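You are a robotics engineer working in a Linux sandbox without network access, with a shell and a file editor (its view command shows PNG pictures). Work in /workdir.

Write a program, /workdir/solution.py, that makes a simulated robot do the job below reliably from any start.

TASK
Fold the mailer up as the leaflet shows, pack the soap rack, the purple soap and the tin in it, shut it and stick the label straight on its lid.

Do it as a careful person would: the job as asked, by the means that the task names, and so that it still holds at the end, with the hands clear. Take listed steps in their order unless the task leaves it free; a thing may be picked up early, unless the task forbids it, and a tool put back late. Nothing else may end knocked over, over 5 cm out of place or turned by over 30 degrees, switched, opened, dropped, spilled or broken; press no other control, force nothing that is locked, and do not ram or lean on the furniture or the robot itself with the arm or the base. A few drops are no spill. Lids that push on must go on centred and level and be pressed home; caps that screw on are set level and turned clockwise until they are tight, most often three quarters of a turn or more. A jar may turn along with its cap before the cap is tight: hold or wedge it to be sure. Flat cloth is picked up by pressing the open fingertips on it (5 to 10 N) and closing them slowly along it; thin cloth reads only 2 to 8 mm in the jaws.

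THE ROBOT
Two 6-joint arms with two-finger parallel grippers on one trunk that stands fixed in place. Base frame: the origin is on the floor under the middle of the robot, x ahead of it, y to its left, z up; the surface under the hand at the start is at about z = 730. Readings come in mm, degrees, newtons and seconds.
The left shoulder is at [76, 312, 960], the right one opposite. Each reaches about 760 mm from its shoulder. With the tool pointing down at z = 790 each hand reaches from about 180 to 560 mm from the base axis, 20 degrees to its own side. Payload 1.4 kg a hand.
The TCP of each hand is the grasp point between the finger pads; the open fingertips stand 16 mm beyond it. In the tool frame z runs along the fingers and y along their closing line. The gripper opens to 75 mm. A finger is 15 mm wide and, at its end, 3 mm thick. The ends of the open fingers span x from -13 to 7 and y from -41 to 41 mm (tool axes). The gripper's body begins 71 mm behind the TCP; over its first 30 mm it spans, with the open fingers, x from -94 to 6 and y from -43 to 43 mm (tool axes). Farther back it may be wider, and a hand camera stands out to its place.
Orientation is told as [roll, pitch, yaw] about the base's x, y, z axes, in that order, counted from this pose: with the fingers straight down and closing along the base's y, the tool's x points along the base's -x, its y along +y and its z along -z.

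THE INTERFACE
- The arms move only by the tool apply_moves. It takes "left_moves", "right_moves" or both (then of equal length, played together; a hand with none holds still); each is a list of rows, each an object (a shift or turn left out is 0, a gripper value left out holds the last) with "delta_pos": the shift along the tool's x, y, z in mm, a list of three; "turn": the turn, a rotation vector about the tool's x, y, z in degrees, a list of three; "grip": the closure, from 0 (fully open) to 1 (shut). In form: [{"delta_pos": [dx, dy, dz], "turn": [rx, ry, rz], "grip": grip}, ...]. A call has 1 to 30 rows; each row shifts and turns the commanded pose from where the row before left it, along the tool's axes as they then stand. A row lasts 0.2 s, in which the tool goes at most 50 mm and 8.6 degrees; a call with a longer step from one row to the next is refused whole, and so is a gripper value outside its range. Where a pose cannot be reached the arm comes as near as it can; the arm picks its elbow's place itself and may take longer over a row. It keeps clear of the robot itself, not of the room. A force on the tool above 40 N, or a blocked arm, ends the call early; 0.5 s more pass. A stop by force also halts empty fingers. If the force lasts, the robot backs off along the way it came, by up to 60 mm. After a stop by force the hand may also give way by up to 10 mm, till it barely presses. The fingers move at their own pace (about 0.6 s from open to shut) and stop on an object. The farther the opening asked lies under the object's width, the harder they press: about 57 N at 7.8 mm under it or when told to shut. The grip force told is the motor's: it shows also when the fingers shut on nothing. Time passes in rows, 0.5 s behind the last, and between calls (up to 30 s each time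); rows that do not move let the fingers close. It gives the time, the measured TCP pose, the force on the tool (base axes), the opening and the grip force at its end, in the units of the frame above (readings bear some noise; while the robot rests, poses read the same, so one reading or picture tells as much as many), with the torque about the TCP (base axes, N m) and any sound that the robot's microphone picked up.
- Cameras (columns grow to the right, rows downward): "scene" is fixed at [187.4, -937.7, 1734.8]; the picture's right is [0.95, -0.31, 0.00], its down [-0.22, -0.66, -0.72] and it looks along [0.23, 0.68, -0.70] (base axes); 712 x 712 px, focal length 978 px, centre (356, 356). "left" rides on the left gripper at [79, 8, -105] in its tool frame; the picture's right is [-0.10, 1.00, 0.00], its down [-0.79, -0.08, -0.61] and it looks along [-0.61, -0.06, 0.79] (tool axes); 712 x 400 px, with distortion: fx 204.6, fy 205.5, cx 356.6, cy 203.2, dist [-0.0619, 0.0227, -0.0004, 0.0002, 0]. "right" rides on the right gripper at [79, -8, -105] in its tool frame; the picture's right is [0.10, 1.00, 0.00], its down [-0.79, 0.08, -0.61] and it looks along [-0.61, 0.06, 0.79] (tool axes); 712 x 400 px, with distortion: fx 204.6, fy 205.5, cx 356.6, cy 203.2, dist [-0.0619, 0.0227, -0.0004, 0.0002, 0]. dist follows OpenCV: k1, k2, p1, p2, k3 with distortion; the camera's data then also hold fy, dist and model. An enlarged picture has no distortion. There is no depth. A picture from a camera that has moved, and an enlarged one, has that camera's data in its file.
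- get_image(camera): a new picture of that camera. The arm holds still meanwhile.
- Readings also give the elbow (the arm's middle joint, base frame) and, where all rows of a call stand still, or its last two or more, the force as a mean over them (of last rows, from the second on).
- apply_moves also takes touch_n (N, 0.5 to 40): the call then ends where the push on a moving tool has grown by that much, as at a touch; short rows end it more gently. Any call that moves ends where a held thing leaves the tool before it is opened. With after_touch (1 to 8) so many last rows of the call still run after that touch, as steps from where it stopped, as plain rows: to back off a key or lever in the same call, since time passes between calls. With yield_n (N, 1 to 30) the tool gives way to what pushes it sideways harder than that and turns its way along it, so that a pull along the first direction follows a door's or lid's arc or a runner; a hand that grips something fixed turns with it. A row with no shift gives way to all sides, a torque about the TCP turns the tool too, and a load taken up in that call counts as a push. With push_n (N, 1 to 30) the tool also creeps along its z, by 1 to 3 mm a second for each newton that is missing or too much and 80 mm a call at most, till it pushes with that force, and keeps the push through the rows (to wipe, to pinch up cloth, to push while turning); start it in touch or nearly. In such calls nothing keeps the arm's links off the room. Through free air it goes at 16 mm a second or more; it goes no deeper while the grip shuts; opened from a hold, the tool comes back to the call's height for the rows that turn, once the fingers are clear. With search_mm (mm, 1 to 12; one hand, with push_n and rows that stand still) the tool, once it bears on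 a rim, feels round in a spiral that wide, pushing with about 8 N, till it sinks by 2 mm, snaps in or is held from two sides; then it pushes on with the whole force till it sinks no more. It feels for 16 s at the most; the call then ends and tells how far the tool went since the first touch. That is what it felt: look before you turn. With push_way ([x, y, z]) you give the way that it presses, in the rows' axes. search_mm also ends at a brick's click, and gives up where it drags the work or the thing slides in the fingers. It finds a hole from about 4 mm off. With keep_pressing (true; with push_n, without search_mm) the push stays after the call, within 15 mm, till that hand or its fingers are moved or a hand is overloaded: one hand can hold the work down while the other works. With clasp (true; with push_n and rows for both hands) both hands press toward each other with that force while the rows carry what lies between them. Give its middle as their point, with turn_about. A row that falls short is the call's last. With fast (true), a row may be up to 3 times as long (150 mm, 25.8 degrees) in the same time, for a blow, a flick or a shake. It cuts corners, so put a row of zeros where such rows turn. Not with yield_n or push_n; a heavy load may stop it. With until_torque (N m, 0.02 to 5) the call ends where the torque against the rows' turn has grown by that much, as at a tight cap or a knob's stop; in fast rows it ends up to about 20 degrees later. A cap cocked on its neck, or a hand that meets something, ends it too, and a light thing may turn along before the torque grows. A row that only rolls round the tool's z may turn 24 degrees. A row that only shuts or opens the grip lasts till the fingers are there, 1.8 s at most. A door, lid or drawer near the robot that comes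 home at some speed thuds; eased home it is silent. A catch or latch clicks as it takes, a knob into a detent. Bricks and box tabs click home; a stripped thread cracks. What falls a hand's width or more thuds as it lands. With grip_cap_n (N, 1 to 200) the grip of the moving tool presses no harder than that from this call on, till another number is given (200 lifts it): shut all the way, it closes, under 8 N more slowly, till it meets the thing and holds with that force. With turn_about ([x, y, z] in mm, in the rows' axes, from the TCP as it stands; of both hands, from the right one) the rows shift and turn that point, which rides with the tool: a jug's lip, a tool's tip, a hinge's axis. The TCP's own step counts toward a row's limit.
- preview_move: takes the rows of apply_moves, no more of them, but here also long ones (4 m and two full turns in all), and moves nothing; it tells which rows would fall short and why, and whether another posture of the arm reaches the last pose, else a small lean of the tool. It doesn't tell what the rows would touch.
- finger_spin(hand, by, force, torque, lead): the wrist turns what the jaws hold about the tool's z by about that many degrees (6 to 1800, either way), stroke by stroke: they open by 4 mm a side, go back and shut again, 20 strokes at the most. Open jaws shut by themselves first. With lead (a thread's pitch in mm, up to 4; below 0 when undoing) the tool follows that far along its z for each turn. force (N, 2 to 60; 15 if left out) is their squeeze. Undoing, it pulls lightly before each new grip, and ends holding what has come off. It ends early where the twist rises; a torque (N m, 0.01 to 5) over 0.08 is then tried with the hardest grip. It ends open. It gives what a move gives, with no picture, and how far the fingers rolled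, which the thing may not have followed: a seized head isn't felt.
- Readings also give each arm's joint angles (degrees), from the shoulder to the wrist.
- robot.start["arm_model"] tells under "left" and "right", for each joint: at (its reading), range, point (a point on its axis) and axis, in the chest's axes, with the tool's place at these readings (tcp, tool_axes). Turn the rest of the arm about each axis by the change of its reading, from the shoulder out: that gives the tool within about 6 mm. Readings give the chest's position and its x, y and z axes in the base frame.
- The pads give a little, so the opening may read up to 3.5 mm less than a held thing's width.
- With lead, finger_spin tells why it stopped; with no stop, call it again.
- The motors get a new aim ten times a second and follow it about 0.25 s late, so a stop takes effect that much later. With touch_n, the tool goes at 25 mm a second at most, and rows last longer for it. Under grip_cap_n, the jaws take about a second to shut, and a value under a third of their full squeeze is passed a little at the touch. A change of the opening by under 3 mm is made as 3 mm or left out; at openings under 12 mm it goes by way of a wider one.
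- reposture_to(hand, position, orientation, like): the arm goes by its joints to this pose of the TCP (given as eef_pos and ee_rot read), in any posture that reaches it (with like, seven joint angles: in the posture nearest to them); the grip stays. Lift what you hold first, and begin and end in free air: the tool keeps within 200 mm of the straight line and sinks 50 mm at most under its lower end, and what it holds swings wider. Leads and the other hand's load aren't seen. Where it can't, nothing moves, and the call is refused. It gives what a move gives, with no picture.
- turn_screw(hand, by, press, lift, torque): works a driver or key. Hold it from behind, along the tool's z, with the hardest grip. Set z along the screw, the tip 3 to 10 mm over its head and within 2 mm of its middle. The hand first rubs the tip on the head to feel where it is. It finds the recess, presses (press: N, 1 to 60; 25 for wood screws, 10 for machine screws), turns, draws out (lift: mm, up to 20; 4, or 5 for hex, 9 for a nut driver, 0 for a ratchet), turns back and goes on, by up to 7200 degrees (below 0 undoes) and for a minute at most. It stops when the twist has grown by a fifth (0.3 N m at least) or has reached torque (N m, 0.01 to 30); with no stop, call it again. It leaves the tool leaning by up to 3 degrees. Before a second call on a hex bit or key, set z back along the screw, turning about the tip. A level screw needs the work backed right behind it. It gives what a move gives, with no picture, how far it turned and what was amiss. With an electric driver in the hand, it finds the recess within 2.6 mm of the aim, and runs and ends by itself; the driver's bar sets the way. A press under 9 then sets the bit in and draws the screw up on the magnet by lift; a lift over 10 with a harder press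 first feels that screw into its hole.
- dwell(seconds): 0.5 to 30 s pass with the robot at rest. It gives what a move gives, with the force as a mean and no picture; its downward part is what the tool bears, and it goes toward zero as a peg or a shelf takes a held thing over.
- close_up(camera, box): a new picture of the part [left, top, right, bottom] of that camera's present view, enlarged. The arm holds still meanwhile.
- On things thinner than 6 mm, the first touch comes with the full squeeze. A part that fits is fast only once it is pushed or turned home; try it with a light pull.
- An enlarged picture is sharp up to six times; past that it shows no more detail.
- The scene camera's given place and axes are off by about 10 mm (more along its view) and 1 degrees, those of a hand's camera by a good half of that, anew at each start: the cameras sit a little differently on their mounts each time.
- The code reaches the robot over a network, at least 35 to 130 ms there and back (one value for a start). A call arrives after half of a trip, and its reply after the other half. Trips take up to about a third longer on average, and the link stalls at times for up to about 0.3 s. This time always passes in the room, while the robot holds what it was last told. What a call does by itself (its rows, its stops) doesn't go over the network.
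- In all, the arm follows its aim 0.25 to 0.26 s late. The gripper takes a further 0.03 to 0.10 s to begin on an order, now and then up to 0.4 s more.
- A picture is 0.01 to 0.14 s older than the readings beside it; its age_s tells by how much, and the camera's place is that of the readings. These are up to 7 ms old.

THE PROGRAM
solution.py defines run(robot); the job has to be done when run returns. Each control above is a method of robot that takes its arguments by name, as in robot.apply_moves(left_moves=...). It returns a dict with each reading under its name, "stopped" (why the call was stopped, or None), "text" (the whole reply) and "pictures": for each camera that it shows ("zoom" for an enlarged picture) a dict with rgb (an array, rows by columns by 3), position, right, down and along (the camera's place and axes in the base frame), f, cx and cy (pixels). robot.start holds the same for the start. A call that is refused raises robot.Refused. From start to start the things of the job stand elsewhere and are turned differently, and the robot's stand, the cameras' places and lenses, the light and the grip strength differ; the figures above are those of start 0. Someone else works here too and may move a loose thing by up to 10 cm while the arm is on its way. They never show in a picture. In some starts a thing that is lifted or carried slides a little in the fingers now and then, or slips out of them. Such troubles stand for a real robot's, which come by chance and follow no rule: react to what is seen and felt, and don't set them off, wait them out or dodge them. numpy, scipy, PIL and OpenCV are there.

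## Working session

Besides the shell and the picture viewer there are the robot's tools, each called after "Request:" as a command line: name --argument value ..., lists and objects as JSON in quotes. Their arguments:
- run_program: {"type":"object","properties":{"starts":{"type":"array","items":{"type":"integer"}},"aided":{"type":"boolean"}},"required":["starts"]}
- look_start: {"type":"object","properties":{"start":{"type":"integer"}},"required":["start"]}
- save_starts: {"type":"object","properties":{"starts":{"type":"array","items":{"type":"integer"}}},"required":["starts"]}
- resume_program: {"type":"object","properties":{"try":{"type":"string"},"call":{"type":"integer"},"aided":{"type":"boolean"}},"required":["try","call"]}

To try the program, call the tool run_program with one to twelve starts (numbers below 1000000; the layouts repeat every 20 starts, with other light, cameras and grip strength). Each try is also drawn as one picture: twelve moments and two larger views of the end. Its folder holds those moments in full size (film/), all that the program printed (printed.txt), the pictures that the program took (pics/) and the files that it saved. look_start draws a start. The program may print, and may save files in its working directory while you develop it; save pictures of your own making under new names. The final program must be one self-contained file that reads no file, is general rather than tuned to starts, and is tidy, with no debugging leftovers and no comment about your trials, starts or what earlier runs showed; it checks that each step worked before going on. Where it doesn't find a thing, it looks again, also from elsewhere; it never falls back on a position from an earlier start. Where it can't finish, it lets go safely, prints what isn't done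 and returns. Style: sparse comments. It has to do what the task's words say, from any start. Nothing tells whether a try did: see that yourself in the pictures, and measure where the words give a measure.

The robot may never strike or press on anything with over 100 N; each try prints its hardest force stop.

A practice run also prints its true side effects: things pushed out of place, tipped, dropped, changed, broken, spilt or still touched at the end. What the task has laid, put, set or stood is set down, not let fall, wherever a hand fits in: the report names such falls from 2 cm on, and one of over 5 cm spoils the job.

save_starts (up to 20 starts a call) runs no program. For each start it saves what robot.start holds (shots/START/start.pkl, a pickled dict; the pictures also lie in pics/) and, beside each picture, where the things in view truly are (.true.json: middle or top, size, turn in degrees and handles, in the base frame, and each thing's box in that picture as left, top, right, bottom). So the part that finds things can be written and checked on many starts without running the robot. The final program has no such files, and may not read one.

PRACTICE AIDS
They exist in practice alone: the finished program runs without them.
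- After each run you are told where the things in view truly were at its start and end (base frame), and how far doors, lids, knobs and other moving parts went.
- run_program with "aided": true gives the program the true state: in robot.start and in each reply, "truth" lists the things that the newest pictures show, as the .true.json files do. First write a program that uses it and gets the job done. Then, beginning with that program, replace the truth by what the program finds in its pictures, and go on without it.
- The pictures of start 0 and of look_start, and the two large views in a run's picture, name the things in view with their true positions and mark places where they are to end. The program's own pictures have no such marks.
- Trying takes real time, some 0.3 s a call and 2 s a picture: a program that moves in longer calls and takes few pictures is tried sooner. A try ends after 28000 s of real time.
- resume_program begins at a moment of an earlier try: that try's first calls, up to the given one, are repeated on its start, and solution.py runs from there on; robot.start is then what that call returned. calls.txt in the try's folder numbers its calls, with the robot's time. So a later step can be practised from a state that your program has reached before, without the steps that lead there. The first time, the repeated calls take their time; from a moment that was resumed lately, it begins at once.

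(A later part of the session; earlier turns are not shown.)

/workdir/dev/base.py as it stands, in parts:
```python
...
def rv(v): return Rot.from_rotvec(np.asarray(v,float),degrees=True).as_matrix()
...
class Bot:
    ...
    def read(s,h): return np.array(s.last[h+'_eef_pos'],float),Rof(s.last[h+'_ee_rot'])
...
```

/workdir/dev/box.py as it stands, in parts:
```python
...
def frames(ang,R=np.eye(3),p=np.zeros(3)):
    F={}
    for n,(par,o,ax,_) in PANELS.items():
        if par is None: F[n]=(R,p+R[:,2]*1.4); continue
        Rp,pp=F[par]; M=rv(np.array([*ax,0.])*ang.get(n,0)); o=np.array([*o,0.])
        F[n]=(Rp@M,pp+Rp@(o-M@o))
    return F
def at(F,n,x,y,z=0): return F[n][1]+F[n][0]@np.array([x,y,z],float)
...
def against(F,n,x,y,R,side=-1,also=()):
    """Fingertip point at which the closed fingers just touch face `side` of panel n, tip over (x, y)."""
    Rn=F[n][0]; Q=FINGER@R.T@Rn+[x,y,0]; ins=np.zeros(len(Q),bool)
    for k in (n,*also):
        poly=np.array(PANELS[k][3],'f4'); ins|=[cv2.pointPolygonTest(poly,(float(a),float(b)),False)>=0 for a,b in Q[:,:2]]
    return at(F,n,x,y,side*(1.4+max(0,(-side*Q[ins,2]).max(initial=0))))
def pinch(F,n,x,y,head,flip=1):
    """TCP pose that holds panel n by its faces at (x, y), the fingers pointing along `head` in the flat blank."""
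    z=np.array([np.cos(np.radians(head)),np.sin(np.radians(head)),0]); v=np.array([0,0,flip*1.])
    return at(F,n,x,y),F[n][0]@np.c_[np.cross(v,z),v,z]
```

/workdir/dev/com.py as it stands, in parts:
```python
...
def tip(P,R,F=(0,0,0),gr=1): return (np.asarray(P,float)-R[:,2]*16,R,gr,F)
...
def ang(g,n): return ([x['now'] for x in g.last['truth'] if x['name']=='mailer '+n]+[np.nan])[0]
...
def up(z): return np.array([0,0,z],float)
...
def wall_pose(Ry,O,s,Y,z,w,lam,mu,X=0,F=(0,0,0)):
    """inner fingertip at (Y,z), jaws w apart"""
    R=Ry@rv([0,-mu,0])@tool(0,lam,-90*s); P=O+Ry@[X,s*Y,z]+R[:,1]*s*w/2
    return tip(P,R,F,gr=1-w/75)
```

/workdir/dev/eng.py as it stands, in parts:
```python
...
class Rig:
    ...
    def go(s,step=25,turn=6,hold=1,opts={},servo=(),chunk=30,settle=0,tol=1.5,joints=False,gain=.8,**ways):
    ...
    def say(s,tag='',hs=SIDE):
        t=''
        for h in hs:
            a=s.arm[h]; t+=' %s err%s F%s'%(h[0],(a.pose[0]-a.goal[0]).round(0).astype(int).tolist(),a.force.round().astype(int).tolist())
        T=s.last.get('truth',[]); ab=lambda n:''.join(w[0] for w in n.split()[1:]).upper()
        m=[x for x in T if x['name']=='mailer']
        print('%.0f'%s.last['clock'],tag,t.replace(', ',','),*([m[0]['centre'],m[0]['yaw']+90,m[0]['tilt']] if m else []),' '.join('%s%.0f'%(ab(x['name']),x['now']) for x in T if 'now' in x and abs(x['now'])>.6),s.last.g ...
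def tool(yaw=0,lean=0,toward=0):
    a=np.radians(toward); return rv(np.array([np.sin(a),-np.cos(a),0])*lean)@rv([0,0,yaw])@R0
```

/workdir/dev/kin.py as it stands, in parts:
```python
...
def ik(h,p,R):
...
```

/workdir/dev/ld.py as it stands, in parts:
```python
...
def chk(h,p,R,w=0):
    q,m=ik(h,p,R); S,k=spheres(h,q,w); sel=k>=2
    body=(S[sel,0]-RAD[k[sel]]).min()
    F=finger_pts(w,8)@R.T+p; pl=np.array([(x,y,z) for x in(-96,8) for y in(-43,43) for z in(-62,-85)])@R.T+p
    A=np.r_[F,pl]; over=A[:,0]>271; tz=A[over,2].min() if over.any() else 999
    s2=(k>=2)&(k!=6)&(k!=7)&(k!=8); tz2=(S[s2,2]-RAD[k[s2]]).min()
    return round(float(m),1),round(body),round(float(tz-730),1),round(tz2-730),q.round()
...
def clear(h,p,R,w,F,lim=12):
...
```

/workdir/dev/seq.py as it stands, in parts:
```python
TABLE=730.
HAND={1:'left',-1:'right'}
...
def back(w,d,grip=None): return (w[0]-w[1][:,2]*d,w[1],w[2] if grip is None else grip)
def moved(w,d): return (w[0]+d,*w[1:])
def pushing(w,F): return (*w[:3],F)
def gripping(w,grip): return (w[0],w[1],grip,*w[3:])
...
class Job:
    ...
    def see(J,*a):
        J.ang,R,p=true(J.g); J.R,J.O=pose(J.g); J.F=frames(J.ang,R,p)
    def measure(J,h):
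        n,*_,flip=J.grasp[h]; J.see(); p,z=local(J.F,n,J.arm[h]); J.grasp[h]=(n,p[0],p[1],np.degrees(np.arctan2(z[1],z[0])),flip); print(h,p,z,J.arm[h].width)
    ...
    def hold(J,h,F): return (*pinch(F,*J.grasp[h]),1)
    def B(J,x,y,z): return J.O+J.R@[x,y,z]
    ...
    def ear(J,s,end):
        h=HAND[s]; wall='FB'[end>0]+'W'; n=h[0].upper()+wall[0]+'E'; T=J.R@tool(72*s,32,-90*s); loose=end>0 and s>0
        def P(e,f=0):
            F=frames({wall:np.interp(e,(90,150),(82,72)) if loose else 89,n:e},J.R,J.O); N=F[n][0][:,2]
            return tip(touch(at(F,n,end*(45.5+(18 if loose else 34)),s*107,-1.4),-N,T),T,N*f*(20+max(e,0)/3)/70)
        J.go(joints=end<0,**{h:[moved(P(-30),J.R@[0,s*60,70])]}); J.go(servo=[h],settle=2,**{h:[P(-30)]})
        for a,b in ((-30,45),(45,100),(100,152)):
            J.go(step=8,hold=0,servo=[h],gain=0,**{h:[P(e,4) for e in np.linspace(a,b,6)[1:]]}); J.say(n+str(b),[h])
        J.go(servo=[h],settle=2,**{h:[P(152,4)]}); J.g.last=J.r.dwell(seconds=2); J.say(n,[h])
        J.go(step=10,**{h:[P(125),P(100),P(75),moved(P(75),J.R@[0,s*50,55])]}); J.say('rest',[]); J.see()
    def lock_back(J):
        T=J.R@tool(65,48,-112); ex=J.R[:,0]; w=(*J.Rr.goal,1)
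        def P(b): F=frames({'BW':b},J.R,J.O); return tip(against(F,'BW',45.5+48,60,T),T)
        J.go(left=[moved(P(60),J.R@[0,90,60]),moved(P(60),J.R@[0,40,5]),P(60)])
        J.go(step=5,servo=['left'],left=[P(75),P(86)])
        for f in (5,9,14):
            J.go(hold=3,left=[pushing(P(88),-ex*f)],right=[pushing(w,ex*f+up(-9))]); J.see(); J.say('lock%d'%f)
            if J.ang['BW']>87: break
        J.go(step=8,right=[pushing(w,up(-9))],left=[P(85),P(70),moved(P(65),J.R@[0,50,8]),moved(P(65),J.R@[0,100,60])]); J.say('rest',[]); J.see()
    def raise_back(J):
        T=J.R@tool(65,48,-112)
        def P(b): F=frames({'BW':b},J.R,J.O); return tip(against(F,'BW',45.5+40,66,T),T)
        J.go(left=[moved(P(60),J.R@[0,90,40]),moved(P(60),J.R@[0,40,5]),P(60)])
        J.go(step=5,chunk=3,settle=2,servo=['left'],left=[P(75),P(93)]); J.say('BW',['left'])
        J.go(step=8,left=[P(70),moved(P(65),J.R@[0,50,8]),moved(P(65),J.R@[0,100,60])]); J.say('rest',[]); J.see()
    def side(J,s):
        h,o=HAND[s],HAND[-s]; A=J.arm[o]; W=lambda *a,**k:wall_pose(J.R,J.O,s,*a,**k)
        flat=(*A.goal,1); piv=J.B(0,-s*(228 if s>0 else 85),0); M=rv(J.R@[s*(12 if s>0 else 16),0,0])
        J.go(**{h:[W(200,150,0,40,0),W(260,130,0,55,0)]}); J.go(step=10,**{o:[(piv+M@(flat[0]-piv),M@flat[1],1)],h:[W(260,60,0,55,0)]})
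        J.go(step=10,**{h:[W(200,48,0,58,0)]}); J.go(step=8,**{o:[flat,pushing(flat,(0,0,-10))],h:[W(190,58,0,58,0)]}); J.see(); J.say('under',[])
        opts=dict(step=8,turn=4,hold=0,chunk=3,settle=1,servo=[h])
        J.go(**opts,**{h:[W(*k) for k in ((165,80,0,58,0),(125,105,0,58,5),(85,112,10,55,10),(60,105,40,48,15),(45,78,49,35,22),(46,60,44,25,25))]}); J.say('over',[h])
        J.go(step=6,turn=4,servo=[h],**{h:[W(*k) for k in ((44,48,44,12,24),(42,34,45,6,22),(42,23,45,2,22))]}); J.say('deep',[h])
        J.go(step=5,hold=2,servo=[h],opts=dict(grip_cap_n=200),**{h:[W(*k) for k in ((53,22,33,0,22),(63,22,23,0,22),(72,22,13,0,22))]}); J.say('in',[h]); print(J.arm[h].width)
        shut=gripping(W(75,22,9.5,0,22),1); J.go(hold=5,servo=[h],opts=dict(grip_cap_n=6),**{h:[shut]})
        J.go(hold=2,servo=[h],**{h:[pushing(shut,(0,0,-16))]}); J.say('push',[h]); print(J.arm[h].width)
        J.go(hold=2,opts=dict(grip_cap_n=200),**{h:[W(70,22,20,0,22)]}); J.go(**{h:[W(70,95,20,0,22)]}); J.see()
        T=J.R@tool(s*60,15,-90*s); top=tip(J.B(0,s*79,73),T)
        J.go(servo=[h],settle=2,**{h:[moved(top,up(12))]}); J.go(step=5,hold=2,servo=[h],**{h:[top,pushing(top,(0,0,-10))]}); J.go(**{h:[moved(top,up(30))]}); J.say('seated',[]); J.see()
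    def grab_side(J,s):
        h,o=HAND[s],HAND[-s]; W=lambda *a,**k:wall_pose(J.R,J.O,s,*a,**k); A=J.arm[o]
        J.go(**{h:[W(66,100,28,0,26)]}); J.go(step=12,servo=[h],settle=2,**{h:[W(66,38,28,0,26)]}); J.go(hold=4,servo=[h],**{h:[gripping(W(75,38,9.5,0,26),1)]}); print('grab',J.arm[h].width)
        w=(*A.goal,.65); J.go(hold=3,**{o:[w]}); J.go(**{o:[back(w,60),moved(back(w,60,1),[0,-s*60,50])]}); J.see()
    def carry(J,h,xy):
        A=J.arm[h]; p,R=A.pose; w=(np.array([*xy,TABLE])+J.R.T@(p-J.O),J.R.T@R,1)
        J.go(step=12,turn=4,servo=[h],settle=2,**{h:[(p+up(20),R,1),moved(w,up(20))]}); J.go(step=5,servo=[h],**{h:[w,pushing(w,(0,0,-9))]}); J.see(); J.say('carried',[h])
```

Request:
resume_program --try "038_start1" --call 66 --aided true

```text
start 1: the program ran to its end; ended at 194 s after 58 calls; force stops 1, the hardest at 46 N; side effects: sp box front is still touched; picture: runs/039_start1/film.png
truly, at the start (base frame, mm): mailer middle [452.0, -55.0, 731.0], turned -89.0 degrees; soap rack middle [564.0, 272.0, 750.0], turned -83.0 degrees; mailer inside top [456.0, -55.0, 733.0], turned -89.0 degrees; purple soap middle [397.0, 243.0, 750.0], turned -76.0 degrees; tin middle [480.0, 258.0, 750.0], turned -90.0 degrees; label middle [453.0, -390.0, 806.0], turned -90.0 degrees; mailer right front ear middle [375.0, -157.0, 731.0], turned to -0.0 degrees (shut 90.0, open 0.0); mailer front wall middle [372.0, -57.0, 731.0], turned to -0.0 degrees (shut 90.0, open 0.0); mailer right outer wall middle [454.0, -173.0, 731.0], turned to -0.0 degrees (shut 90.0, open 0.0); mailer right wall top middle [455.0, -211.0, 731.0], turned to -0.0 degrees (shut 90.0, open 0.0); mailer left front ear middle [371.0, 43.0, 731.0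], turned to -0.0 degrees (shut 90.0, open 0.0); mailer right inner wall middle [456.0, -248.0, 731.0], turned to -0.0 degrees (shut 90.0, open 0.0); mailer right back ear middle [532.0, -154.0, 731.0], turned to 0.0 degrees (shut 90.0, open 0.0); mailer back wall middle [532.0, -54.0, 731.0], turned to -0.0 degrees (shut 90.0, open 0.0); mailer left outer wall middle [449.0, 63.0, 731.0], turned to -0.0 degrees (shut 90.0, open 0.0); mailer left wall top middle [449.0, 100.0, 731.0], turned to 0.0 degrees (shut 90.0, open 0.0)
truly, at the end (base frame, mm): mailer middle [395.0, -72.0, 732.0], turned -90.0 degrees; soap rack middle [564.0, 272.0, 750.0], turned -83.0 degrees; mailer inside top [399.0, -72.0, 733.0], turned -90.0 degrees; purple soap middle [397.0, 243.0, 750.0], turned -76.0 degrees; tin middle [480.0, 258.0, 750.0], turned -90.0 degrees; label middle [453.0, -390.0, 806.0], turned -90.0 degrees; mailer left wall top middle [395.0, 9.0, 801.0], turned to 82.2 degrees (shut 90.0, open 0.0); mailer front wall middle [349.0, -72.0, 766.0], turned to 89.0 degrees (shut 90.0, open 0.0); mailer right front ear middle [349.0, -171.0, 764.0], turned to -1.1 degrees (shut 90.0, open 0.0); mailer left inner wall middle [395.0, 5.0, 768.0], turned to 97.1 degrees (shut 90.0, open 0.0); mailer left outer wall middle [395.0, 12.0, 766.0], turned to 89.6 degrees (shut 90.0, open 0.0); mailer left back ear middle [434.0, 9.0, 769.0], turned to 89.2 degrees (shut 90.0, open 0.0); mailer left front ear middle [369.0, 9.0, 765.0], turned to 89.4 degrees (shut 90.0, open 0.0); mailer right outer wall middle [395.0, -190.0, 732.0], turned to 0.6 degrees (shut 90.0, open 0.0); mailer left lid wing middle [504.0, 23.0, 818.0], turned to -23.5 degrees (shut 90.0, open 0.0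); mailer back wall middle [453.0, -72.0, 764.0], turned to 68.5 degrees (shut 90.0, open 0.0)
truly, parts that move: mailer right front ear turns from 90 (shut) to 0 (open) degrees: -0 at the start, -7.4 to 0.2 on the way, -1.1 at the end; mailer front wall turns from 90 (shut) to 0 (open) degrees: -0 at the start, -6.7 to 139.2 on the way, 89 at the end; mailer right outer wall turns from 90 (shut) to 0 (open) degrees: -0 at the start, -1.9 to 3 on the way, 0.6 at the end; mailer right wall top turns from 90 (shut) to 0 (open) degrees: -0 at the start, -0 to 3.8 on the way, 1.2 at the end; mailer left front ear turns from 90 (shut) to 0 (open) degrees: -0 at the start, -1.1 to 171 on the way, 89.4 at the end; mailer right inner wall turns from 90 (shut) to 0 (open) degrees: -0 at the start, -0 to 1 on the way, 1 at the end; mailer right back ear turns from 90 (shut) to 0 (open) degrees: 0 at the start, -1.3 to 0 on the way, -1.2 at the end; mailer back wall turns from 90 (shut) to 0 (open) degrees: -0 at the start, -1.4 to 130.5 on the way, 68.5 at the end
right [-98.6 -47.4   0.5] [0.85 0.52 0.  ] 2.3
110 LFE45  l err[-8,-1,0] F[-8,4,3] [396.0, -72.0, 732.0] 0.0 0 LFE24 FW89 RFE-1 LBE-1 BW71 RBE-1 
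112 LFE100  l err[-7,-1,2] F[-4,5,2] [396.0, -72.0, 732.0] -1.0 0 LFE97 FW89 RFE-1 LBE-1 BW71 RBE-1 
114 LFE152  l err[-15,1,-1] F[7,0,-3] [395.0, -71.0, 732.0] 1.0 0 LFE171 FW88 RFE-1 LBE-1 BW71 RBE-1 RWT1 
119 LFE  l err[-2,-1,-1] F[0,2,-3] [395.0, -71.0, 732.0] 1.0 0 LFE144 FW88 RFE-1 LBE-1 BW71 RBE-1 RWT1 
122 rest  [395.0, -71.0, 732.0] 1.0 0 FW88 RFE-1 LFE92 LBE-1 BW71 RBE-1 
128 LBE45  l err[2,0,-1] F[8,0,-4] [394.0, -71.0, 735.0] 1.0 5 LBE19 LOW1 FW93 RFE-1 LFE92 LLW2 ROW1 BW86 
130 LBE100  l err[3,-4,1] F[-2,3,-3] [394.0, -71.0, 732.0] 1.0 0 LBE101 FW88 LFE92 RFE-1 LLW2 BW77 
132 LBE152  l err[13,-2,5] F[-8,4,3] [394.0, -72.0, 731.0] 0.0 0 LBE151 FW88 RFE-1 BW43 LFE92 LLW2 L-27 
137 LBE  l err[1,-1,0] F[3,-1,1] [394.0, -72.0, 731.0] 0.0 0 LBE145 FW88 RFE-1 LFE92 BW55 LLW2 L-27 
140 rest  [394.0, -72.0, 732.0] 0.0 0 FW88 RFE-1 LBE84 LFE92 LLW2 BW57 
148 BW  l err[-1,0,-2] F[-4,4,1] [396.0, -73.0, 732.0] -1.0 1 LBE84 FW90 LLW-49 RFE-1 LFE92 BW90 L-29 
153 rest  [395.0, -73.0, 732.0] 0.0 0 FW89 RFE-1 LLW-24 BW69 RBE-1 LBE84 LFE92 RWT1 
164 under  [396.0, -72.0, 732.0] 0.0 0 LIW8 FW89 RFE-1 LWT8 LOW23 BW68 RBE-1 LFE92 RWT1 
175 over  l err[3,-1,1] F[-5,3,3] [396.0, -73.0, 731.0] 0.0 0 LWT100 LIW11 LOW90 LFE93 LBE90 FW89 RFE-1 BW68 LLW-24 
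177 deep  l err[-1,1,-2] F[-4,6,3] [396.0, -73.0, 732.0] 0.0 0 LIW50 LOW90 LFE92 LWT100 LBE90 FW89 RFE-1 BW68 RBE-1 
SOUND 179 heard: click
STOP stopped in row 5 (left hand): the held thing left the tool; 
180 in  l err[-1,2,-3] F[4,-4,-2] [396.0, -73.0, 732.0] 0.0 0 LOW90 LIW100 LFE89 LWT80 LBE89 FW89 RFE-1 ROW1 BW68 RBE-1 
13.6
184 push  l err[-6,2,-6] F[1,-1,17] [396.0, -72.0, 731.0] 0.0 0 LOW90 LIW100 LFE89 LWT80 LBE89 FW89 RFE-1 ROW1 BW68 RBE-1 
9.0
STOP stopped in row 2 (left hand): the force on the tool passed i
194 seated  [395.0, -72.0, 732.0] 0.0 0 LWT82 FW89 RFE-1 LIW97 LOW90 LBE89 LFE89 LLW-24 BW68
```

```bash
cd /workdir && tail -14 runs/039_start1/calls.txt && cat runs/039_start1/printed.txt | tail -5 && ls runs/039_start1/film
```

```text
111 172.9 s apply_moves
112 173.9 s apply_moves
113 174.7 s apply_moves
114 177.1 s apply_moves
115 179.0 s apply_moves
116 180.3 s apply_moves
117 182.0 s apply_moves
118 183.8 s apply_moves
119 184.8 s apply_moves
120 186.3 s apply_moves
121 189.5 s apply_moves
122 190.3 s apply_moves
123 192.4 s apply_moves
124 193.8 s apply_moves
13.6
184 push  l err[-6,2,-6] F[1,-1,17] [396.0, -72.0, 731.0] 0.0 0 LOW90 LIW100 LFE89 LWT80 LBE89 FW89 RFE-1 ROW1 BW68 RBE-1 
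9.0
STOP stopped in row 2 (left hand): the force on the tool passed i
194 seated  [395.0, -72.0, 732.0] 0.0 0 LWT82 FW89 RFE-1 LIW97 LOW90 LBE89 LFE89 LLW-24 BW68 
00_0s.png
01_19s.png
02_31s.png
03_48s.png
04_59s.png
05_83s.png
06_95s.png
07_112s.png
08_125s.png
09_148s.png
10_166s.png
11_194s.png
```

View /workdir/runs/039_start1/film.png

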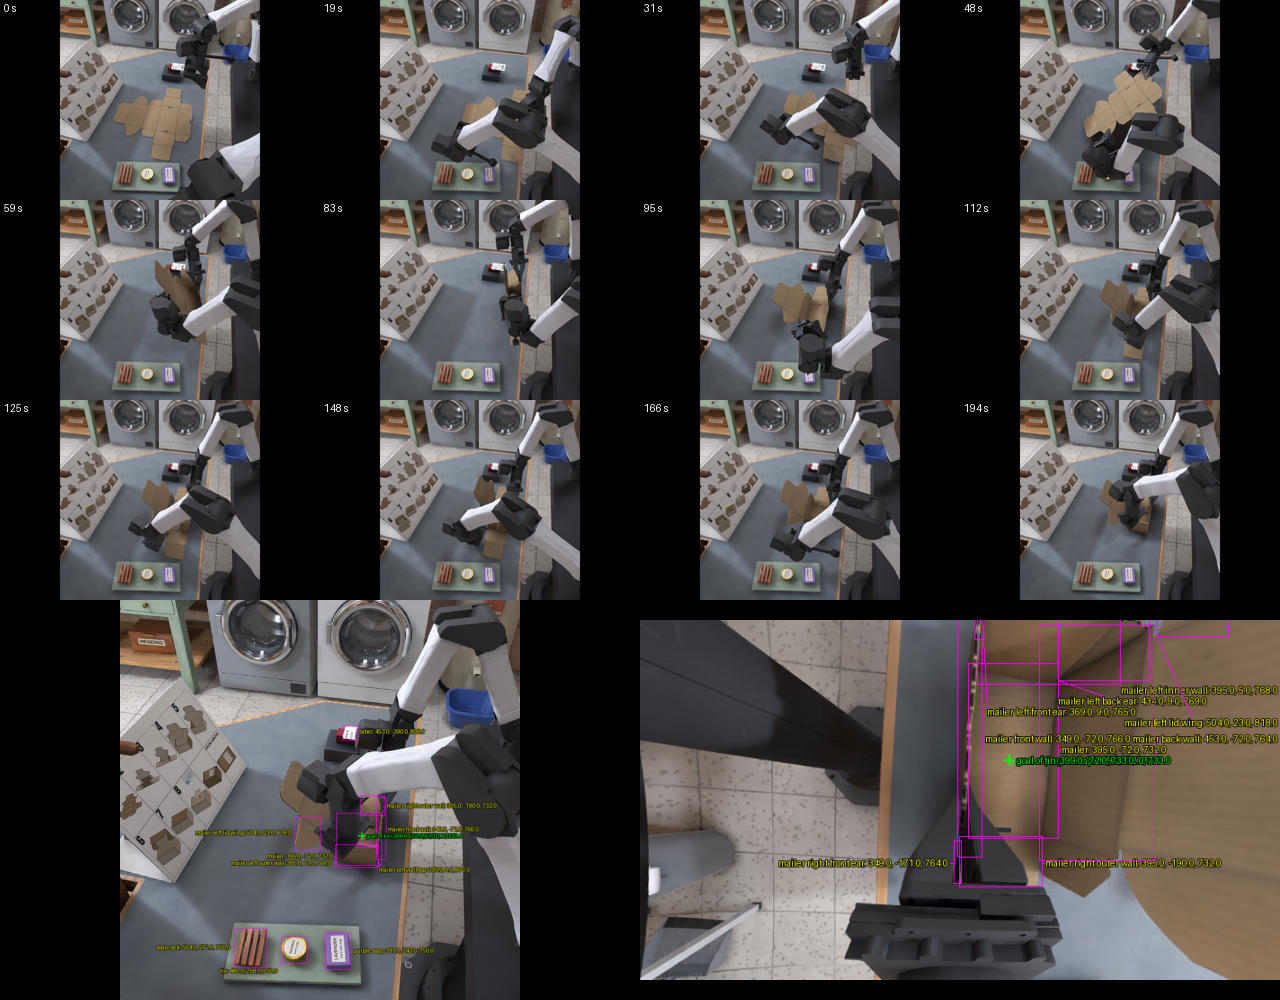

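```bash
cd /workdir
cat > dev/t.py <<'E'
exec(open('/workdir/dev/ld.py').read())
exec(open('/workdir/dev/seq.py').read().split('AIR=')[0])
O=np.array([397,-72,730.]); R=np.eye(3)
def test(yaw,lean,tw,h,Y,verbose=False):
    T=tool(yaw,lean,tw); worst=(99,'')
    for b in (48,62,76,91):
      for L in (-20,-32):
        F=frames({'FW':88,'BW':b,'L':L,'LFE':90,'LBE':90,'LOW':90,'LWT':90,'LIW':90},R,O)
        p=tip(against(F,'BW',45.5+h,Y,T),T)[0]; c=chk('left',p,T); cl=clear('left',p,T,0,F,30)
        cl.pop('BW',0); cl.pop('LBE',0)
        if 'LOW' in cl: cl['LOW']+=8
        v=min([(c[0],'reach'),(c[2],'table')]+[(x,k) for k,x in cl.items()])
        if verbose: print(b,L,c,cl)
        if v[0]<worst[0]: worst=(v[0],'%s@%d,%d'%(v[1],b,L))
    return worst
res=[(test(yaw,lean,tw,h,Y),yaw,lean,tw,h,Y) for yaw in (30,60,85) for lean in (42,52,62) for tw in (-90,-102) for h in (28,38) for Y in (70,)]
res.sort(key=lambda x:-x[0][0]); [print('  ',x) for x in res[:8]]
test(*res[0][1:],True)
E
time python3 dev/t.py
```

```text
   ((-11, 'LLW@62,-32'), 85, 42, -102, 28, 70)
   ((-12.5, 'table@48,-20'), 85, 52, -102, 38, 70)
   ((-13.3, 'table@48,-20'), 85, 52, -90, 38, 70)
   ((-15, 'LLW@62,-32'), 85, 42, -90, 28, 70)
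   ((-15, 'LLW@62,-20'), 85, 42, -90, 38, 70)
   ((-15.5, 'table@48,-20'), 60, 52, -90, 38, 70)
   ((-16, 'LLW@76,-20'), 30, 52, -90, 38, 70)
   ((-16, 'LLW@48,-20'), 60, 52, -102, 38, 70)
48 -20 (12.0, 444, -1.6, 37, array([ 19.,  65.,  77.,  33.,  48., 106.])) {'L': 18, 'LOW': 33, 'LLW': -10}
48 -32 (12.0, 444, -1.6, 37, array([ 19.,  65.,  77.,  33.,  48., 106.])) {'L': 18, 'LOW': 33, 'LLW': -10}
62 -20 (11.6, 438, 7.8, 46, array([ 19.,  62.,  79.,  32.,  48., 106.])) {'base': 28, 'L': 19, 'LOW': 27, 'LWT': 26, 'LIW': 26, 'LLW': -6}
62 -32 (11.6, 438, 7.8, 46, array([ 19.,  62.,  79.,  32.,  48., 106.])) {'base': 28, 'L': 19, 'LOW': 27, 'LWT': 26, 'LIW': 26, 'LLW': -11}
76 -20 (11.1, 428, 14.8, 53, array([ 19.,  59.,  83.,  31.,  48., 107.])) {'base': 26, 'L': 19, 'LOW': 18, 'LWT': 17, 'LIW': 17, 'LLW': -2}
76 -32 (11.1, 428, 14.8, 53, array([ 19.,  59.,  83.,  31.,  48., 107.])) {'base': 26, 'L': 18, 'LOW': 18, 'LWT': 17, 'LIW': 17, 'LLW': -6}
91 -20 (10.4, 416, 18.2, 56, array([ 20.,  57.,  88.,  28.,  48., 108.])) {'base': 25, 'L': 18, 'TF': 23, 'LOW': 6, 'LWT': 9, 'LIW': 4, 'LLW': 0}
91 -32 (10.4, 416, 18.2, 56, array([ 20.,  57.,  88.,  28.,  48., 108.])) {'base': 25, 'L': 18, 'LOW': 6, 'LWT': 9, 'LIW': 4, 'LLW': -3}
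real	0m10.321s
user	0m8.317s
sys	0m0.636s
```

```bash
cd /workdir && cat > dev/t.py <<'E'
exec(open('/workdir/dev/ld.py').read())
exec(open('/workdir/dev/seq.py').read().split('AIR=')[0])
BOX={k:90 for k in 'FW BW LFE LBE LOW LWT LIW RFE RBE ROW RWT RIW'.split()}
def hgap(a,b):
    hs=sorted([a,b],key=lambda x:x[0]); return gap(ik(*hs[0][:3])[0],ik(*hs[1][:3])[0],hs[0][3],hs[1][3])[0]
def test(s,head,flip,L0,L1,cy,yaw=0,verbose=False,TF=0,e1=148):
    h=HAND[s]; n=h[0].upper()+'LW'; O=np.array([400,cy,730.]); R=rv([0,0,yaw]); worst=(99,'')
    o=(HAND[-s],*wall_pose(R,O,-s,75,38,9.5,0,26)[:2],9.5)
    for u in np.linspace(0,1,6):
        F=frames({**BOX,'L':L0+(L1-L0)*u,n:e1*u,'TF':TF},R,O); p,T=pinch(F,n,168,s*113,-s*head,flip)
        c=chk(h,p,T,2.8); cl=clear(h,p,T,2.8,F,30); gp=hgap((h,p,T,2.8),o)
        v=min([(c[0],'reach'),(c[2],'table'),(gp-15,'gap'),(c[1]-100,'body')]+[(x,k) for k,x in cl.items()])
        if verbose: print(round(e1*u),c,cl,round(gp))
        if v[0]<worst[0]: worst=(round(v[0]),'%s@%d'%(v[1],e1*u))
    return worst
if __name__=='__main__':
  for s,cy in ((-1,40),):
    res=[(test(s,head,flip,-27,L1,cy),head,flip,L1) for head in (105,120,135,150) for flip in (1,-1) for L1 in (0,-27,-55,-80)]
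    res.sort(key=lambda x:-x[0][0]); [print('  ',x) for x in res[:8]]
    test(s,res[0][1],res[0][2],-27,res[0][3],cy,verbose=True)
E
time python3 dev/t.py
```

```text
   ((-43, 'gap@148'), 150, 1, 0)
   ((-53, 'gap@118'), 105, 1, 0)
   ((-53, 'reach@59'), 120, -1, 0)
   ((-55, 'gap@148'), 135, 1, 0)
   ((-56, 'reach@148'), 105, -1, 0)
   ((-58, 'reach@59'), 150, -1, 0)
   ((-62, 'gap@148'), 120, 1, 0)
   ((-65, 'reach@148'), 135, -1, -27)
0 (-14.0, 448, 101.1, 153, array([ 21.,  78.,  14., 102.,  53., -67.])) {} 97
30 (28.7, 398, 110.3, 193, array([ 24.,  47.,  68.,  59.,  64., -30.])) {'L': 17, 'TF': -3} 77
59 (44.4, 320, 114.3, 208, array([31., 36., 84., 44., 82.,  3.])) {'L': 16, 'TF': -9} 62
89 (44.2, 278, 113.5, 202, array([ 38.,  35.,  85.,  44., 101.,  35.])) {'L': 16, 'TF': -16} 45
118 (30.5, 282, 109.7, 186, array([ 43.,  43.,  74.,  57., 115.,  69.])) {'L': 8, 'TF': -25} -1
148 (7.5, 330, 106.7, 171, array([ 45.,  56.,  51.,  81., 119., 105.])) {'L': -1, 'TF': -31} -28
real	0m6.431s
user	0m5.256s
sys	0m0.266s
```

```bash
cd /workdir && cat > dev/t2.py <<'E'
exec(open('/workdir/dev/t.py').read().split('def test')[0])
def test(head,flip,L1,cy,yaw=0,y=-40,W=0,e1=142,verbose=False,L0=-27):
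    O=np.array([400,cy,730.]); R=rv([0,0,yaw]); worst=(99,'')
    o=('left',*wall_pose(R,O,1,75,38,9.5,0,26)[:2],9.5)
    for u in np.linspace(0,1,6):
        F=frames({**BOX,'L':np.interp(u,(0,.2,1),(L0,L0,L1)),'TF':e1*u,'RLW':W},R,O); p,T=pinch(F,'TF',246,y,head,flip)
        c=chk('right',p,T,2.8); cl=clear('right',p,T,2.8,F,30); gp=hgap(('right',p,T,2.8),o)
        v=min([(c[0],'reach'),(c[2],'table'),(gp-15,'gap'),(c[1]-100,'body')]+[(x,k) for k,x in cl.items()])
        if verbose: print(round(e1*u),c,cl,round(gp))
        if v[0]<worst[0]: worst=(round(v[0]),'%s@%d'%(v[1],e1*u))
    return worst
res=[(test(head,flip,L1,40,yaw),head,flip,L1,yaw) for head in (105,120,135,150) for flip in (1,-1) for L1 in (-50,-75,-95) for yaw in (0,-15)]
res.sort(key=lambda x:-x[0][0]); [print('  ',x) for x in res[:10]]
r=res[0]; test(r[1],r[2],r[3],40,r[4],verbose=True)
E
time python3 dev/t2.py
```

```text
   ((13, 'L@142'), 135, 1, -75, -15)
   ((13, 'L@142'), 135, 1, -95, -15)
   ((7, 'RLW@142'), 120, 1, -75, -15)
   ((7, 'RLW@142'), 120, 1, -95, -15)
   ((1, 'RLW@142'), 105, 1, -75, 0)
   ((1, 'RLW@142'), 105, 1, -75, -15)
   ((1, 'RLW@142'), 105, 1, -95, 0)
   ((1, 'RLW@142'), 105, 1, -95, -15)
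   ((-1, 'reach@0'), 120, 1, -75, 0)
   ((-1, 'reach@0'), 120, 1, -95, 0)
0 (20.7, 456, 171.4, 191, array([ 20.,  55.,  46.,  66.,  40., -38.])) {} 90
28 (57.1, 368, 175.9, 202, array([ 27.,  28.,  89.,  28.,  59., -39.])) {'L': 27} 56
57 (68.2, 323, 163.6, 191, array([ 31.,  23., 104.,   9.,  70., -44.])) {'L': 26} 42
85 (56.8, 282, 146.3, 172, array([ 35.,  21., 118., -13.,  81., -50.])) {'L': 26} 41
114 (46.2, 249, 124.9, 145, array([ 38.,  27., 129., -39.,  91., -59.])) {'L': 22} 49
142 (19.5, 226, 85.5, 112, array([ 41.,  42., 133., -68.,  98., -71.])) {'BW': 19, 'L': 13, 'RBE': 19, 'ROW': 16, 'RWT': 15, 'RIW': 18, 'RLW': 17} 44
real	0m7.922s
user	0m7.012s
sys	0m0.245s
```

```bash
cd /workdir && python3 - <<'E'
s=open('dev/seq.py').read()
a=s.index("    def lock_back"); b=s.index("    def side(J")
s=s[:a]+'''    def lock_back(J):
        ex=J.R[:,0]; w=(*J.Rr.goal,1); J.grasp['left']=('LLW',160,107,-120,-1)
        P=lambda **k:J.hold('left',frames({**J.ang,**k},J.R,J.O)); a=P(); b=P(BW=91,L=-30,LLW=0)
        J.go(left=[moved(back(a,75,0),up(40)),back(a,75,0)]); J.go(step=15,servo=['left'],left=[gripping(a,0)]); J.go(hold=4,servo=['left'],left=[a]); J.measure('left')
        b=P(BW=91,L=-30,LLW=0); J.go(step=8,left=[b]); J.say('pulled')
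        for f in (2,4):
            J.go(hold=3,left=[pushing(b,-ex*f)],right=[pushing(w,ex*f+up(-9))]); J.see(); J.say('lock%d'%f)
            if J.ang['BW']>87: break
        J.go(hold=2,left=[b],right=[pushing(w,up(-9))]); J.go(hold=3,left=[gripping(b,.4)]); J.go(left=[back(b,70,.4),moved(back(b,70,.4),up(40))]); J.say('rest',[]); J.see()
    def seat(J,s):
        h=HAND[s]; T=J.R@tool(s*80,36,-90*s); top=tip(J.B(0,s*60,68.5),T)
        J.go(**{h:[moved(top,up(35))]}); J.go(servo=[h],settle=2,**{h:[moved(top,up(10))]}); J.go(step=5,hold=2,servo=[h],gain=0,**{h:[top,pushing(top,(0,0,-10))]}); J.say('press',[h])
        J.go(step=10,**{h:[top,moved(top,up(30))]}); J.say('seated',[]); J.see()
    def flap(J):
        J.grasp['right']=('TF',246,-40,135,1); L0=J.ang['L']
        P=lambda **k:J.hold('right',frames({**J.ang,**k},J.R,J.O)); a=P()
        J.go(joints=True,right=[back(a,70,0)]); J.go(step=15,servo=['right'],right=[gripping(a,0)]); J.go(hold=4,servo=['right'],right=[a]); J.measure('right')
        J.go(step=15,turn=7,hold=0,chunk=4,settle=2,servo=['right'],right=[P(L=np.interp(u,(0,.2,1),(L0,L0,-75)),TF=148*u) for u in np.linspace(0,1,13)[1:]]); J.say('flap',['right'])
        J.g.last=J.r.dwell(seconds=3); b=P(L=-45,TF=85); J.go(step=15,turn=7,right=[P(L=-62,TF=118),b]); J.measure('right')
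        J.go(hold=3,right=[gripping(b,.5)]); J.go(right=[back(b,70,.5)]); J.say('rest',[]); J.see()
    def wing(J,s):
        h=HAND[s]; n=h[0].upper()+'LW'; T=J.R@tool(72*s,50,-90*s); L0=J.ang['L']
        def P(e,f=0):
            F=frames({**J.ang,n:e},J.R,J.O)
            return tip(against(F,n,158,s*114,T),T,F[n][0][:,2]*f*min(1,(e+30)/90))
        J.go(joints=True,**{h:[moved(P(-20),J.R@[0,s*70,30])]}); J.go(servo=[h],settle=2,**{h:[P(-20)]})
        for a,b in ((-20,45),(45,100),(100,158)):
            J.go(step=8,hold=0,servo=[h],gain=0,**{h:[P(e,2) for e in np.linspace(a,b,6)[1:]]}); J.say(n+str(b),[h])
        J.go(servo=[h],settle=2,**{h:[P(158,2)]}); J.g.last=J.r.dwell(seconds=2); J.say(n,[h])
        J.go(step=10,**{h:[P(125),P(100),P(75),moved(P(75),J.R@[0,s*60,40])]}); J.say('rest',[]); J.see()
'''+s[b:]
a=s.index("        T=J.R@tool(s*60,15,-90*s); top"); b=s.index("    def grab_side")
s=s[:a]+s[b:]
s=s.replace("def carry(J,h,xy):","def carry(J,h,xy,yaw):").replace("w=(np.array([*xy,TABLE])+J.R.T@(p-J.O),J.R.T@R,1)","M=rv([0,0,yaw])@J.R.T; w=(np.array([*xy,TABLE])+M@(p-J.O),M@R,1)")
s=s.replace("N*f*(20+max(e,0)/3)/70","N*f*min(1,(e+30)/90)").replace("P(e,4) for","P(e,2.5) for").replace("P(152,4)","P(152,2.5)")
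open('dev/seq.py','w').write(s)
E
cat > dev/t2.py <<'E'
exec(open('/workdir/dev/t.py').read().split('def test')[0])
def test(s,yaw,lean,tw,byaw=-15,cy=40,L=-42,verbose=False,TF=80):
    h=HAND[s]; n=h[0].upper()+'LW'; O=np.array([400,cy,730.]); R=rv([0,0,byaw]); worst=(99,''); T=R@tool(yaw*s,lean,tw*s)
    o=(HAND[-s],*wall_pose(R,O,-s,75,38,9.5,0,26)[:2],9.5)
    for e in (-20,20,60,100,130,158):
        F=frames({**BOX,'L':L,'TF':TF,n:e},R,O); P=against(F,n,158,s*114,T); p=tip(P,T)[0]
        c=chk(h,p,T); cl=clear(h,p,T,0,F,30); cl.pop(n,0); gp=hgap((h,p,T,0),o); off=(P-at(F,n,158,s*114))@F[n][0][:,2]
        v=min([(c[0],'reach'),(c[2],'table'),(gp-15,'gap'),(c[1]-100,'body')]+[(x,k) for k,x in cl.items()]+[(25+off,'off')]*(e>90))
        if verbose: print(e,c,cl,round(gp),round(off))
        if v[0]<worst[0]: worst=(round(v[0]),'%s@%d'%(v[1],e))
    return worst
for s in (-1,1):
  res=[(test(s,yaw,lean,tw),yaw,lean,tw) for yaw in (20,50,80) for lean in (30,45,60) for tw in (-90,-70,-50)]
  res.sort(key=lambda x:-x[0][0]); [print('  ',x) for x in res[:6]]
  test(s,*res[0][1:],verbose=True)
E
time python3 dev/t2.py
```

```text
   ((14, 'L@158'), 50, 45, -50)
   ((14, 'L@158'), 50, 60, -50)
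   ((10, 'TF@158'), 20, 60, -50)
   ((9, 'TF@158'), 50, 45, -70)
   ((8, 'L@158'), 20, 60, -70)
   ((7, 'L@158'), 50, 60, -70)
-20 (31.1, 325, 56.3, 105, array([ 17.,  36., 124., -23.,  77.,  87.])) {} 130 -56
20 (31.3, 277, 94.0, 142, array([ 16.,  21., 136., -21.,  77.,  87.])) {} 167 -27
60 (26.7, 251, 122.2, 171, array([ 23.,  13., 138., -16.,  81.,  91.])) {} 136 -9
100 (23.0, 252, 129.5, 178, array([ 28.,  14., 135., -14.,  85.,  95.])) {} 105 -7
130 (21.4, 265, 123.9, 172, array([ 30.,  19., 130., -14.,  87.,  97.])) {'TF': 27} 83 -3
158 (21.3, 280, 113.0, 161, array([ 30.,  24., 126., -15.,  87.,  97.])) {'L': 14, 'TF': 15} 76 -2
   ((14, 'L@158'), 50, 45, -50)
   ((14, 'L@158'), 50, 60, -50)
   ((14, 'L@158'), 80, 60, -50)
   ((10, 'TF@158'), 20, 60, -50)
   ((9, 'TF@158'), 50, 45, -70)
   ((9, 'TF@158'), 80, 45, -70)
-20 (51.5, 411, 56.3, 105, array([ 8., 52., 86., 13., 53., 52.])) {} 99 -56
20 (49.5, 378, 94.0, 142, array([ 3., 41., 97., 17., 51., 47.])) {} 115 -27
60 (50.3, 343, 122.2, 171, array([  5.,  31., 106.,  15.,  52.,  49.])) {} 104 -9
100 (52.2, 327, 129.5, 178, array([  9.,  28., 111.,  12.,  54.,  54.])) {} 83 -7
130 (54.1, 327, 123.9, 172, array([ 13.,  29., 110.,   9.,  56.,  58.])) {'TF': 27} 61 -3
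158 (55.1, 335, 113.0, 161, array([ 15.,  33., 108.,   7.,  57.,  60.])) {'L': 14, 'TF': 15} 45 -2
real	0m9.925s
user	0m9.105s
sys	0m0.548s
```

```bash
cd /workdir && cat > dev/t2.py <<'E'
exec(open('/workdir/dev/t.py').read().split('def test')[0])
def test(s,byaw=-15,cy=40,L=-35,TF=80,cx=400):
    h=HAND[s]; n=h[0].upper()+'LW'; O=np.array([cx,cy,730.]); R=rv([0,0,byaw])
    o=(HAND[-s],*wall_pose(R,O,-s,75,38,9.5,0,26)[:2],9.5)
    for e in (-25,0,20,60,100,130,158):
        T=R@tool(s*np.interp(e,(0,90),(60,50)),np.interp(e,(0,90),(55,50)),s*np.interp(e,(0,90),(-100,-60)))
        F=frames({**BOX,'L':L,'TF':TF,n:e},R,O); P=against(F,n,160,s*114,T); p=tip(P,T)[0]
        c=chk(h,p,T); cl=clear(h,p,T,0,F,30); cl.pop(n,0); gp=hgap((h,p,T,0),o); off=(P-at(F,n,160,s*114))@F[n][0][:,2]
        print(e,c,cl,round(gp),round(off))
test(-1); test(1)
print('pack')
for L in (-25,-42):
  for lean in (15,22,30):
    O=np.array([400,40,730.]); R=rv([0,0,-15]); F=frames({**BOX,'L':L,'TF':82,'LLW':88,'RLW':88},R,O)
    o=('right',*wall_pose(R,O,-1,75,38,9.5,0,26)[:2],9.5)
    for z in (5,90):
        T=R@tool(0,lean,0); w=tip(O+R@[8,0,z],T); rep((L,lean,z),F,('left',w[0],T,56),o,lim=25)
E
time python3 dev/t2.py
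```

```text
-25 (29.2, 421, 40.7, 85, array([ 6., 50., 98., 17., 36., 89.])) {} 162 -30
0 (30.9, 394, 57.5, 101, array([  5.,  43., 107.,  16.,  36.,  87.])) {} 163 -16
20 (26.8, 351, 71.7, 118, array([  7.,  34., 120.,   0.,  41.,  91.])) {} 157 -11
60 (22.3, 279, 102.5, 147, array([ 14.,  21., 136., -20.,  57.,  96.])) {} 136 -8
100 (21.6, 252, 126.0, 165, array([ 24.,  17., 138., -23.,  74.,  96.])) {} 105 -6
130 (19.9, 265, 120.9, 160, array([ 27.,  21., 133., -23.,  76.,  98.])) {'L': 28, 'TF': 24} 83 -2
158 (19.8, 280, 112.4, 151, array([ 27.,  25., 129., -23.,  76.,  98.])) {'L': 13, 'TF': 12} 75 -3
-25 (-55.4, 455, 40.7, 86, array([  4.,  91.,  14., 102.,  40.,  37.])) {} 133 -30
0 (-37.8, 453, 57.5, 100, array([  2.,  90.,  14., 106.,  41.,  34.])) {} 149 -16
20 (-1.7, 450, 71.7, 118, array([ 1., 78., 32., 90., 39., 34.])) {} 157 -11
60 (36.5, 378, 102.5, 147, array([ 2., 47., 85., 44., 38., 42.])) {} 129 -8
100 (42.6, 334, 126.0, 165, array([  7.,  33., 107.,  17.,  45.,  52.])) {} 95 -6
130 (44.1, 334, 120.9, 160, array([ 10.,  34., 107.,  13.,  46.,  56.])) {'L': 28, 'TF': 24} 76 -2
158 (45.0, 343, 112.4, 151, array([ 12.,  37., 104.,  10.,  47.,  59.])) {'L': 13, 'TF': 12} 60 -3
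pack
(-25, 15, 5) | l m62 x279 z4,98 base1 BW-3 L-24 TF-38 LWT23 LIW22 LLW16 RWT23 RIW22 RLW16 | r m62 x228 z35,109 FW18 L20 TF3 ROW-14 RWT1 RIW0 RLW-24 | gap -35
(-25, 15, 90) | l m47 x279 z88,183 L25 TF-30 LLW23 RLW23 | r m62 x228 z35,109 FW18 L20 TF3 ROW-14 RWT1 RIW0 RLW-24 | gap -39
(-25, 22, 5) | l m71 x267 z3,85 base0 FW16 BW5 L-10 TF-10 LWT22 LIW21 LLW16 RWT22 RIW21 RLW16 | r m62 x228 z35,109 FW18 L20 TF3 ROW-14 RWT1 RIW0 RLW-24 | gap -46
(-25, 22, 90) | l m58 x267 z88,170 TF-25 LLW24 RLW24 | r m62 x228 z35,109 FW18 L20 TF3 ROW-14 RWT1 RIW0 RLW-24 | gap -46
(-25, 30, 5) | l m62 x255 z2,66 base-1 FW5 BW15 L7 TF4 LFE24 LWT22 LIW20 LLW16 RFE24 RWT22 RIW20 RLW16 | r m62 x228 z35,109 FW18 L20 TF3 ROW-14 RWT1 RIW0 RLW-24 | gap -37
(-25, 30, 90) | l m66 x255 z87,151 TF-12 | r m62 x228 z35,109 FW18 L20 TF3 ROW-14 RWT1 RIW0 RLW-24 | gap -35
(-42, 15, 5) | l m62 x279 z4,98 base1 BW-3 L-12 TF-8 LWT23 LIW22 LLW16 RWT23 RIW22 RLW16 | r m62 x228 z35,109 FW18 TF24 ROW-14 RWT1 RIW0 RLW-17 | gap -35
(-42, 15, 90) | l m47 x279 z88,183 TF-14 LLW23 RLW23 | r m62 x228 z35,109 FW18 TF24 ROW-14 RWT1 RIW0 RLW-17 | gap -39
(-42, 22, 5) | l m71 x267 z3,85 base0 FW16 BW5 L3 TF4 LWT22 LIW21 LLW16 RWT22 RIW21 RLW16 | r m62 x228 z35,109 FW18 TF24 ROW-14 RWT1 RIW0 RLW-17 | gap -46
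(-42, 22, 90) | l m58 x267 z88,170 TF0 | r m62 x228 z35,109 FW18 TF24 ROW-14 RWT1 RIW0 RLW-17 | gap -46
(-42, 30, 5) | l m62 x255 z2,66 base-1 FW5 BW15 L15 LFE24 LWT22 LIW20 LLW17 RFE24 RWT22 RIW20 RLW17 | r m62 x228 z35,109 FW18 TF24 ROW-14 RWT1 RIW0 RLW-17 | gap -37
(-42, 30, 90) | l m66 x255 z87,151 TF14 | r m62 x228 z35,109 FW18 TF24 ROW-14 RWT1 RIW0 RLW-17 | gap -35
real	0m1.639s
user	0m1.499s
sys	0m0.117s
```

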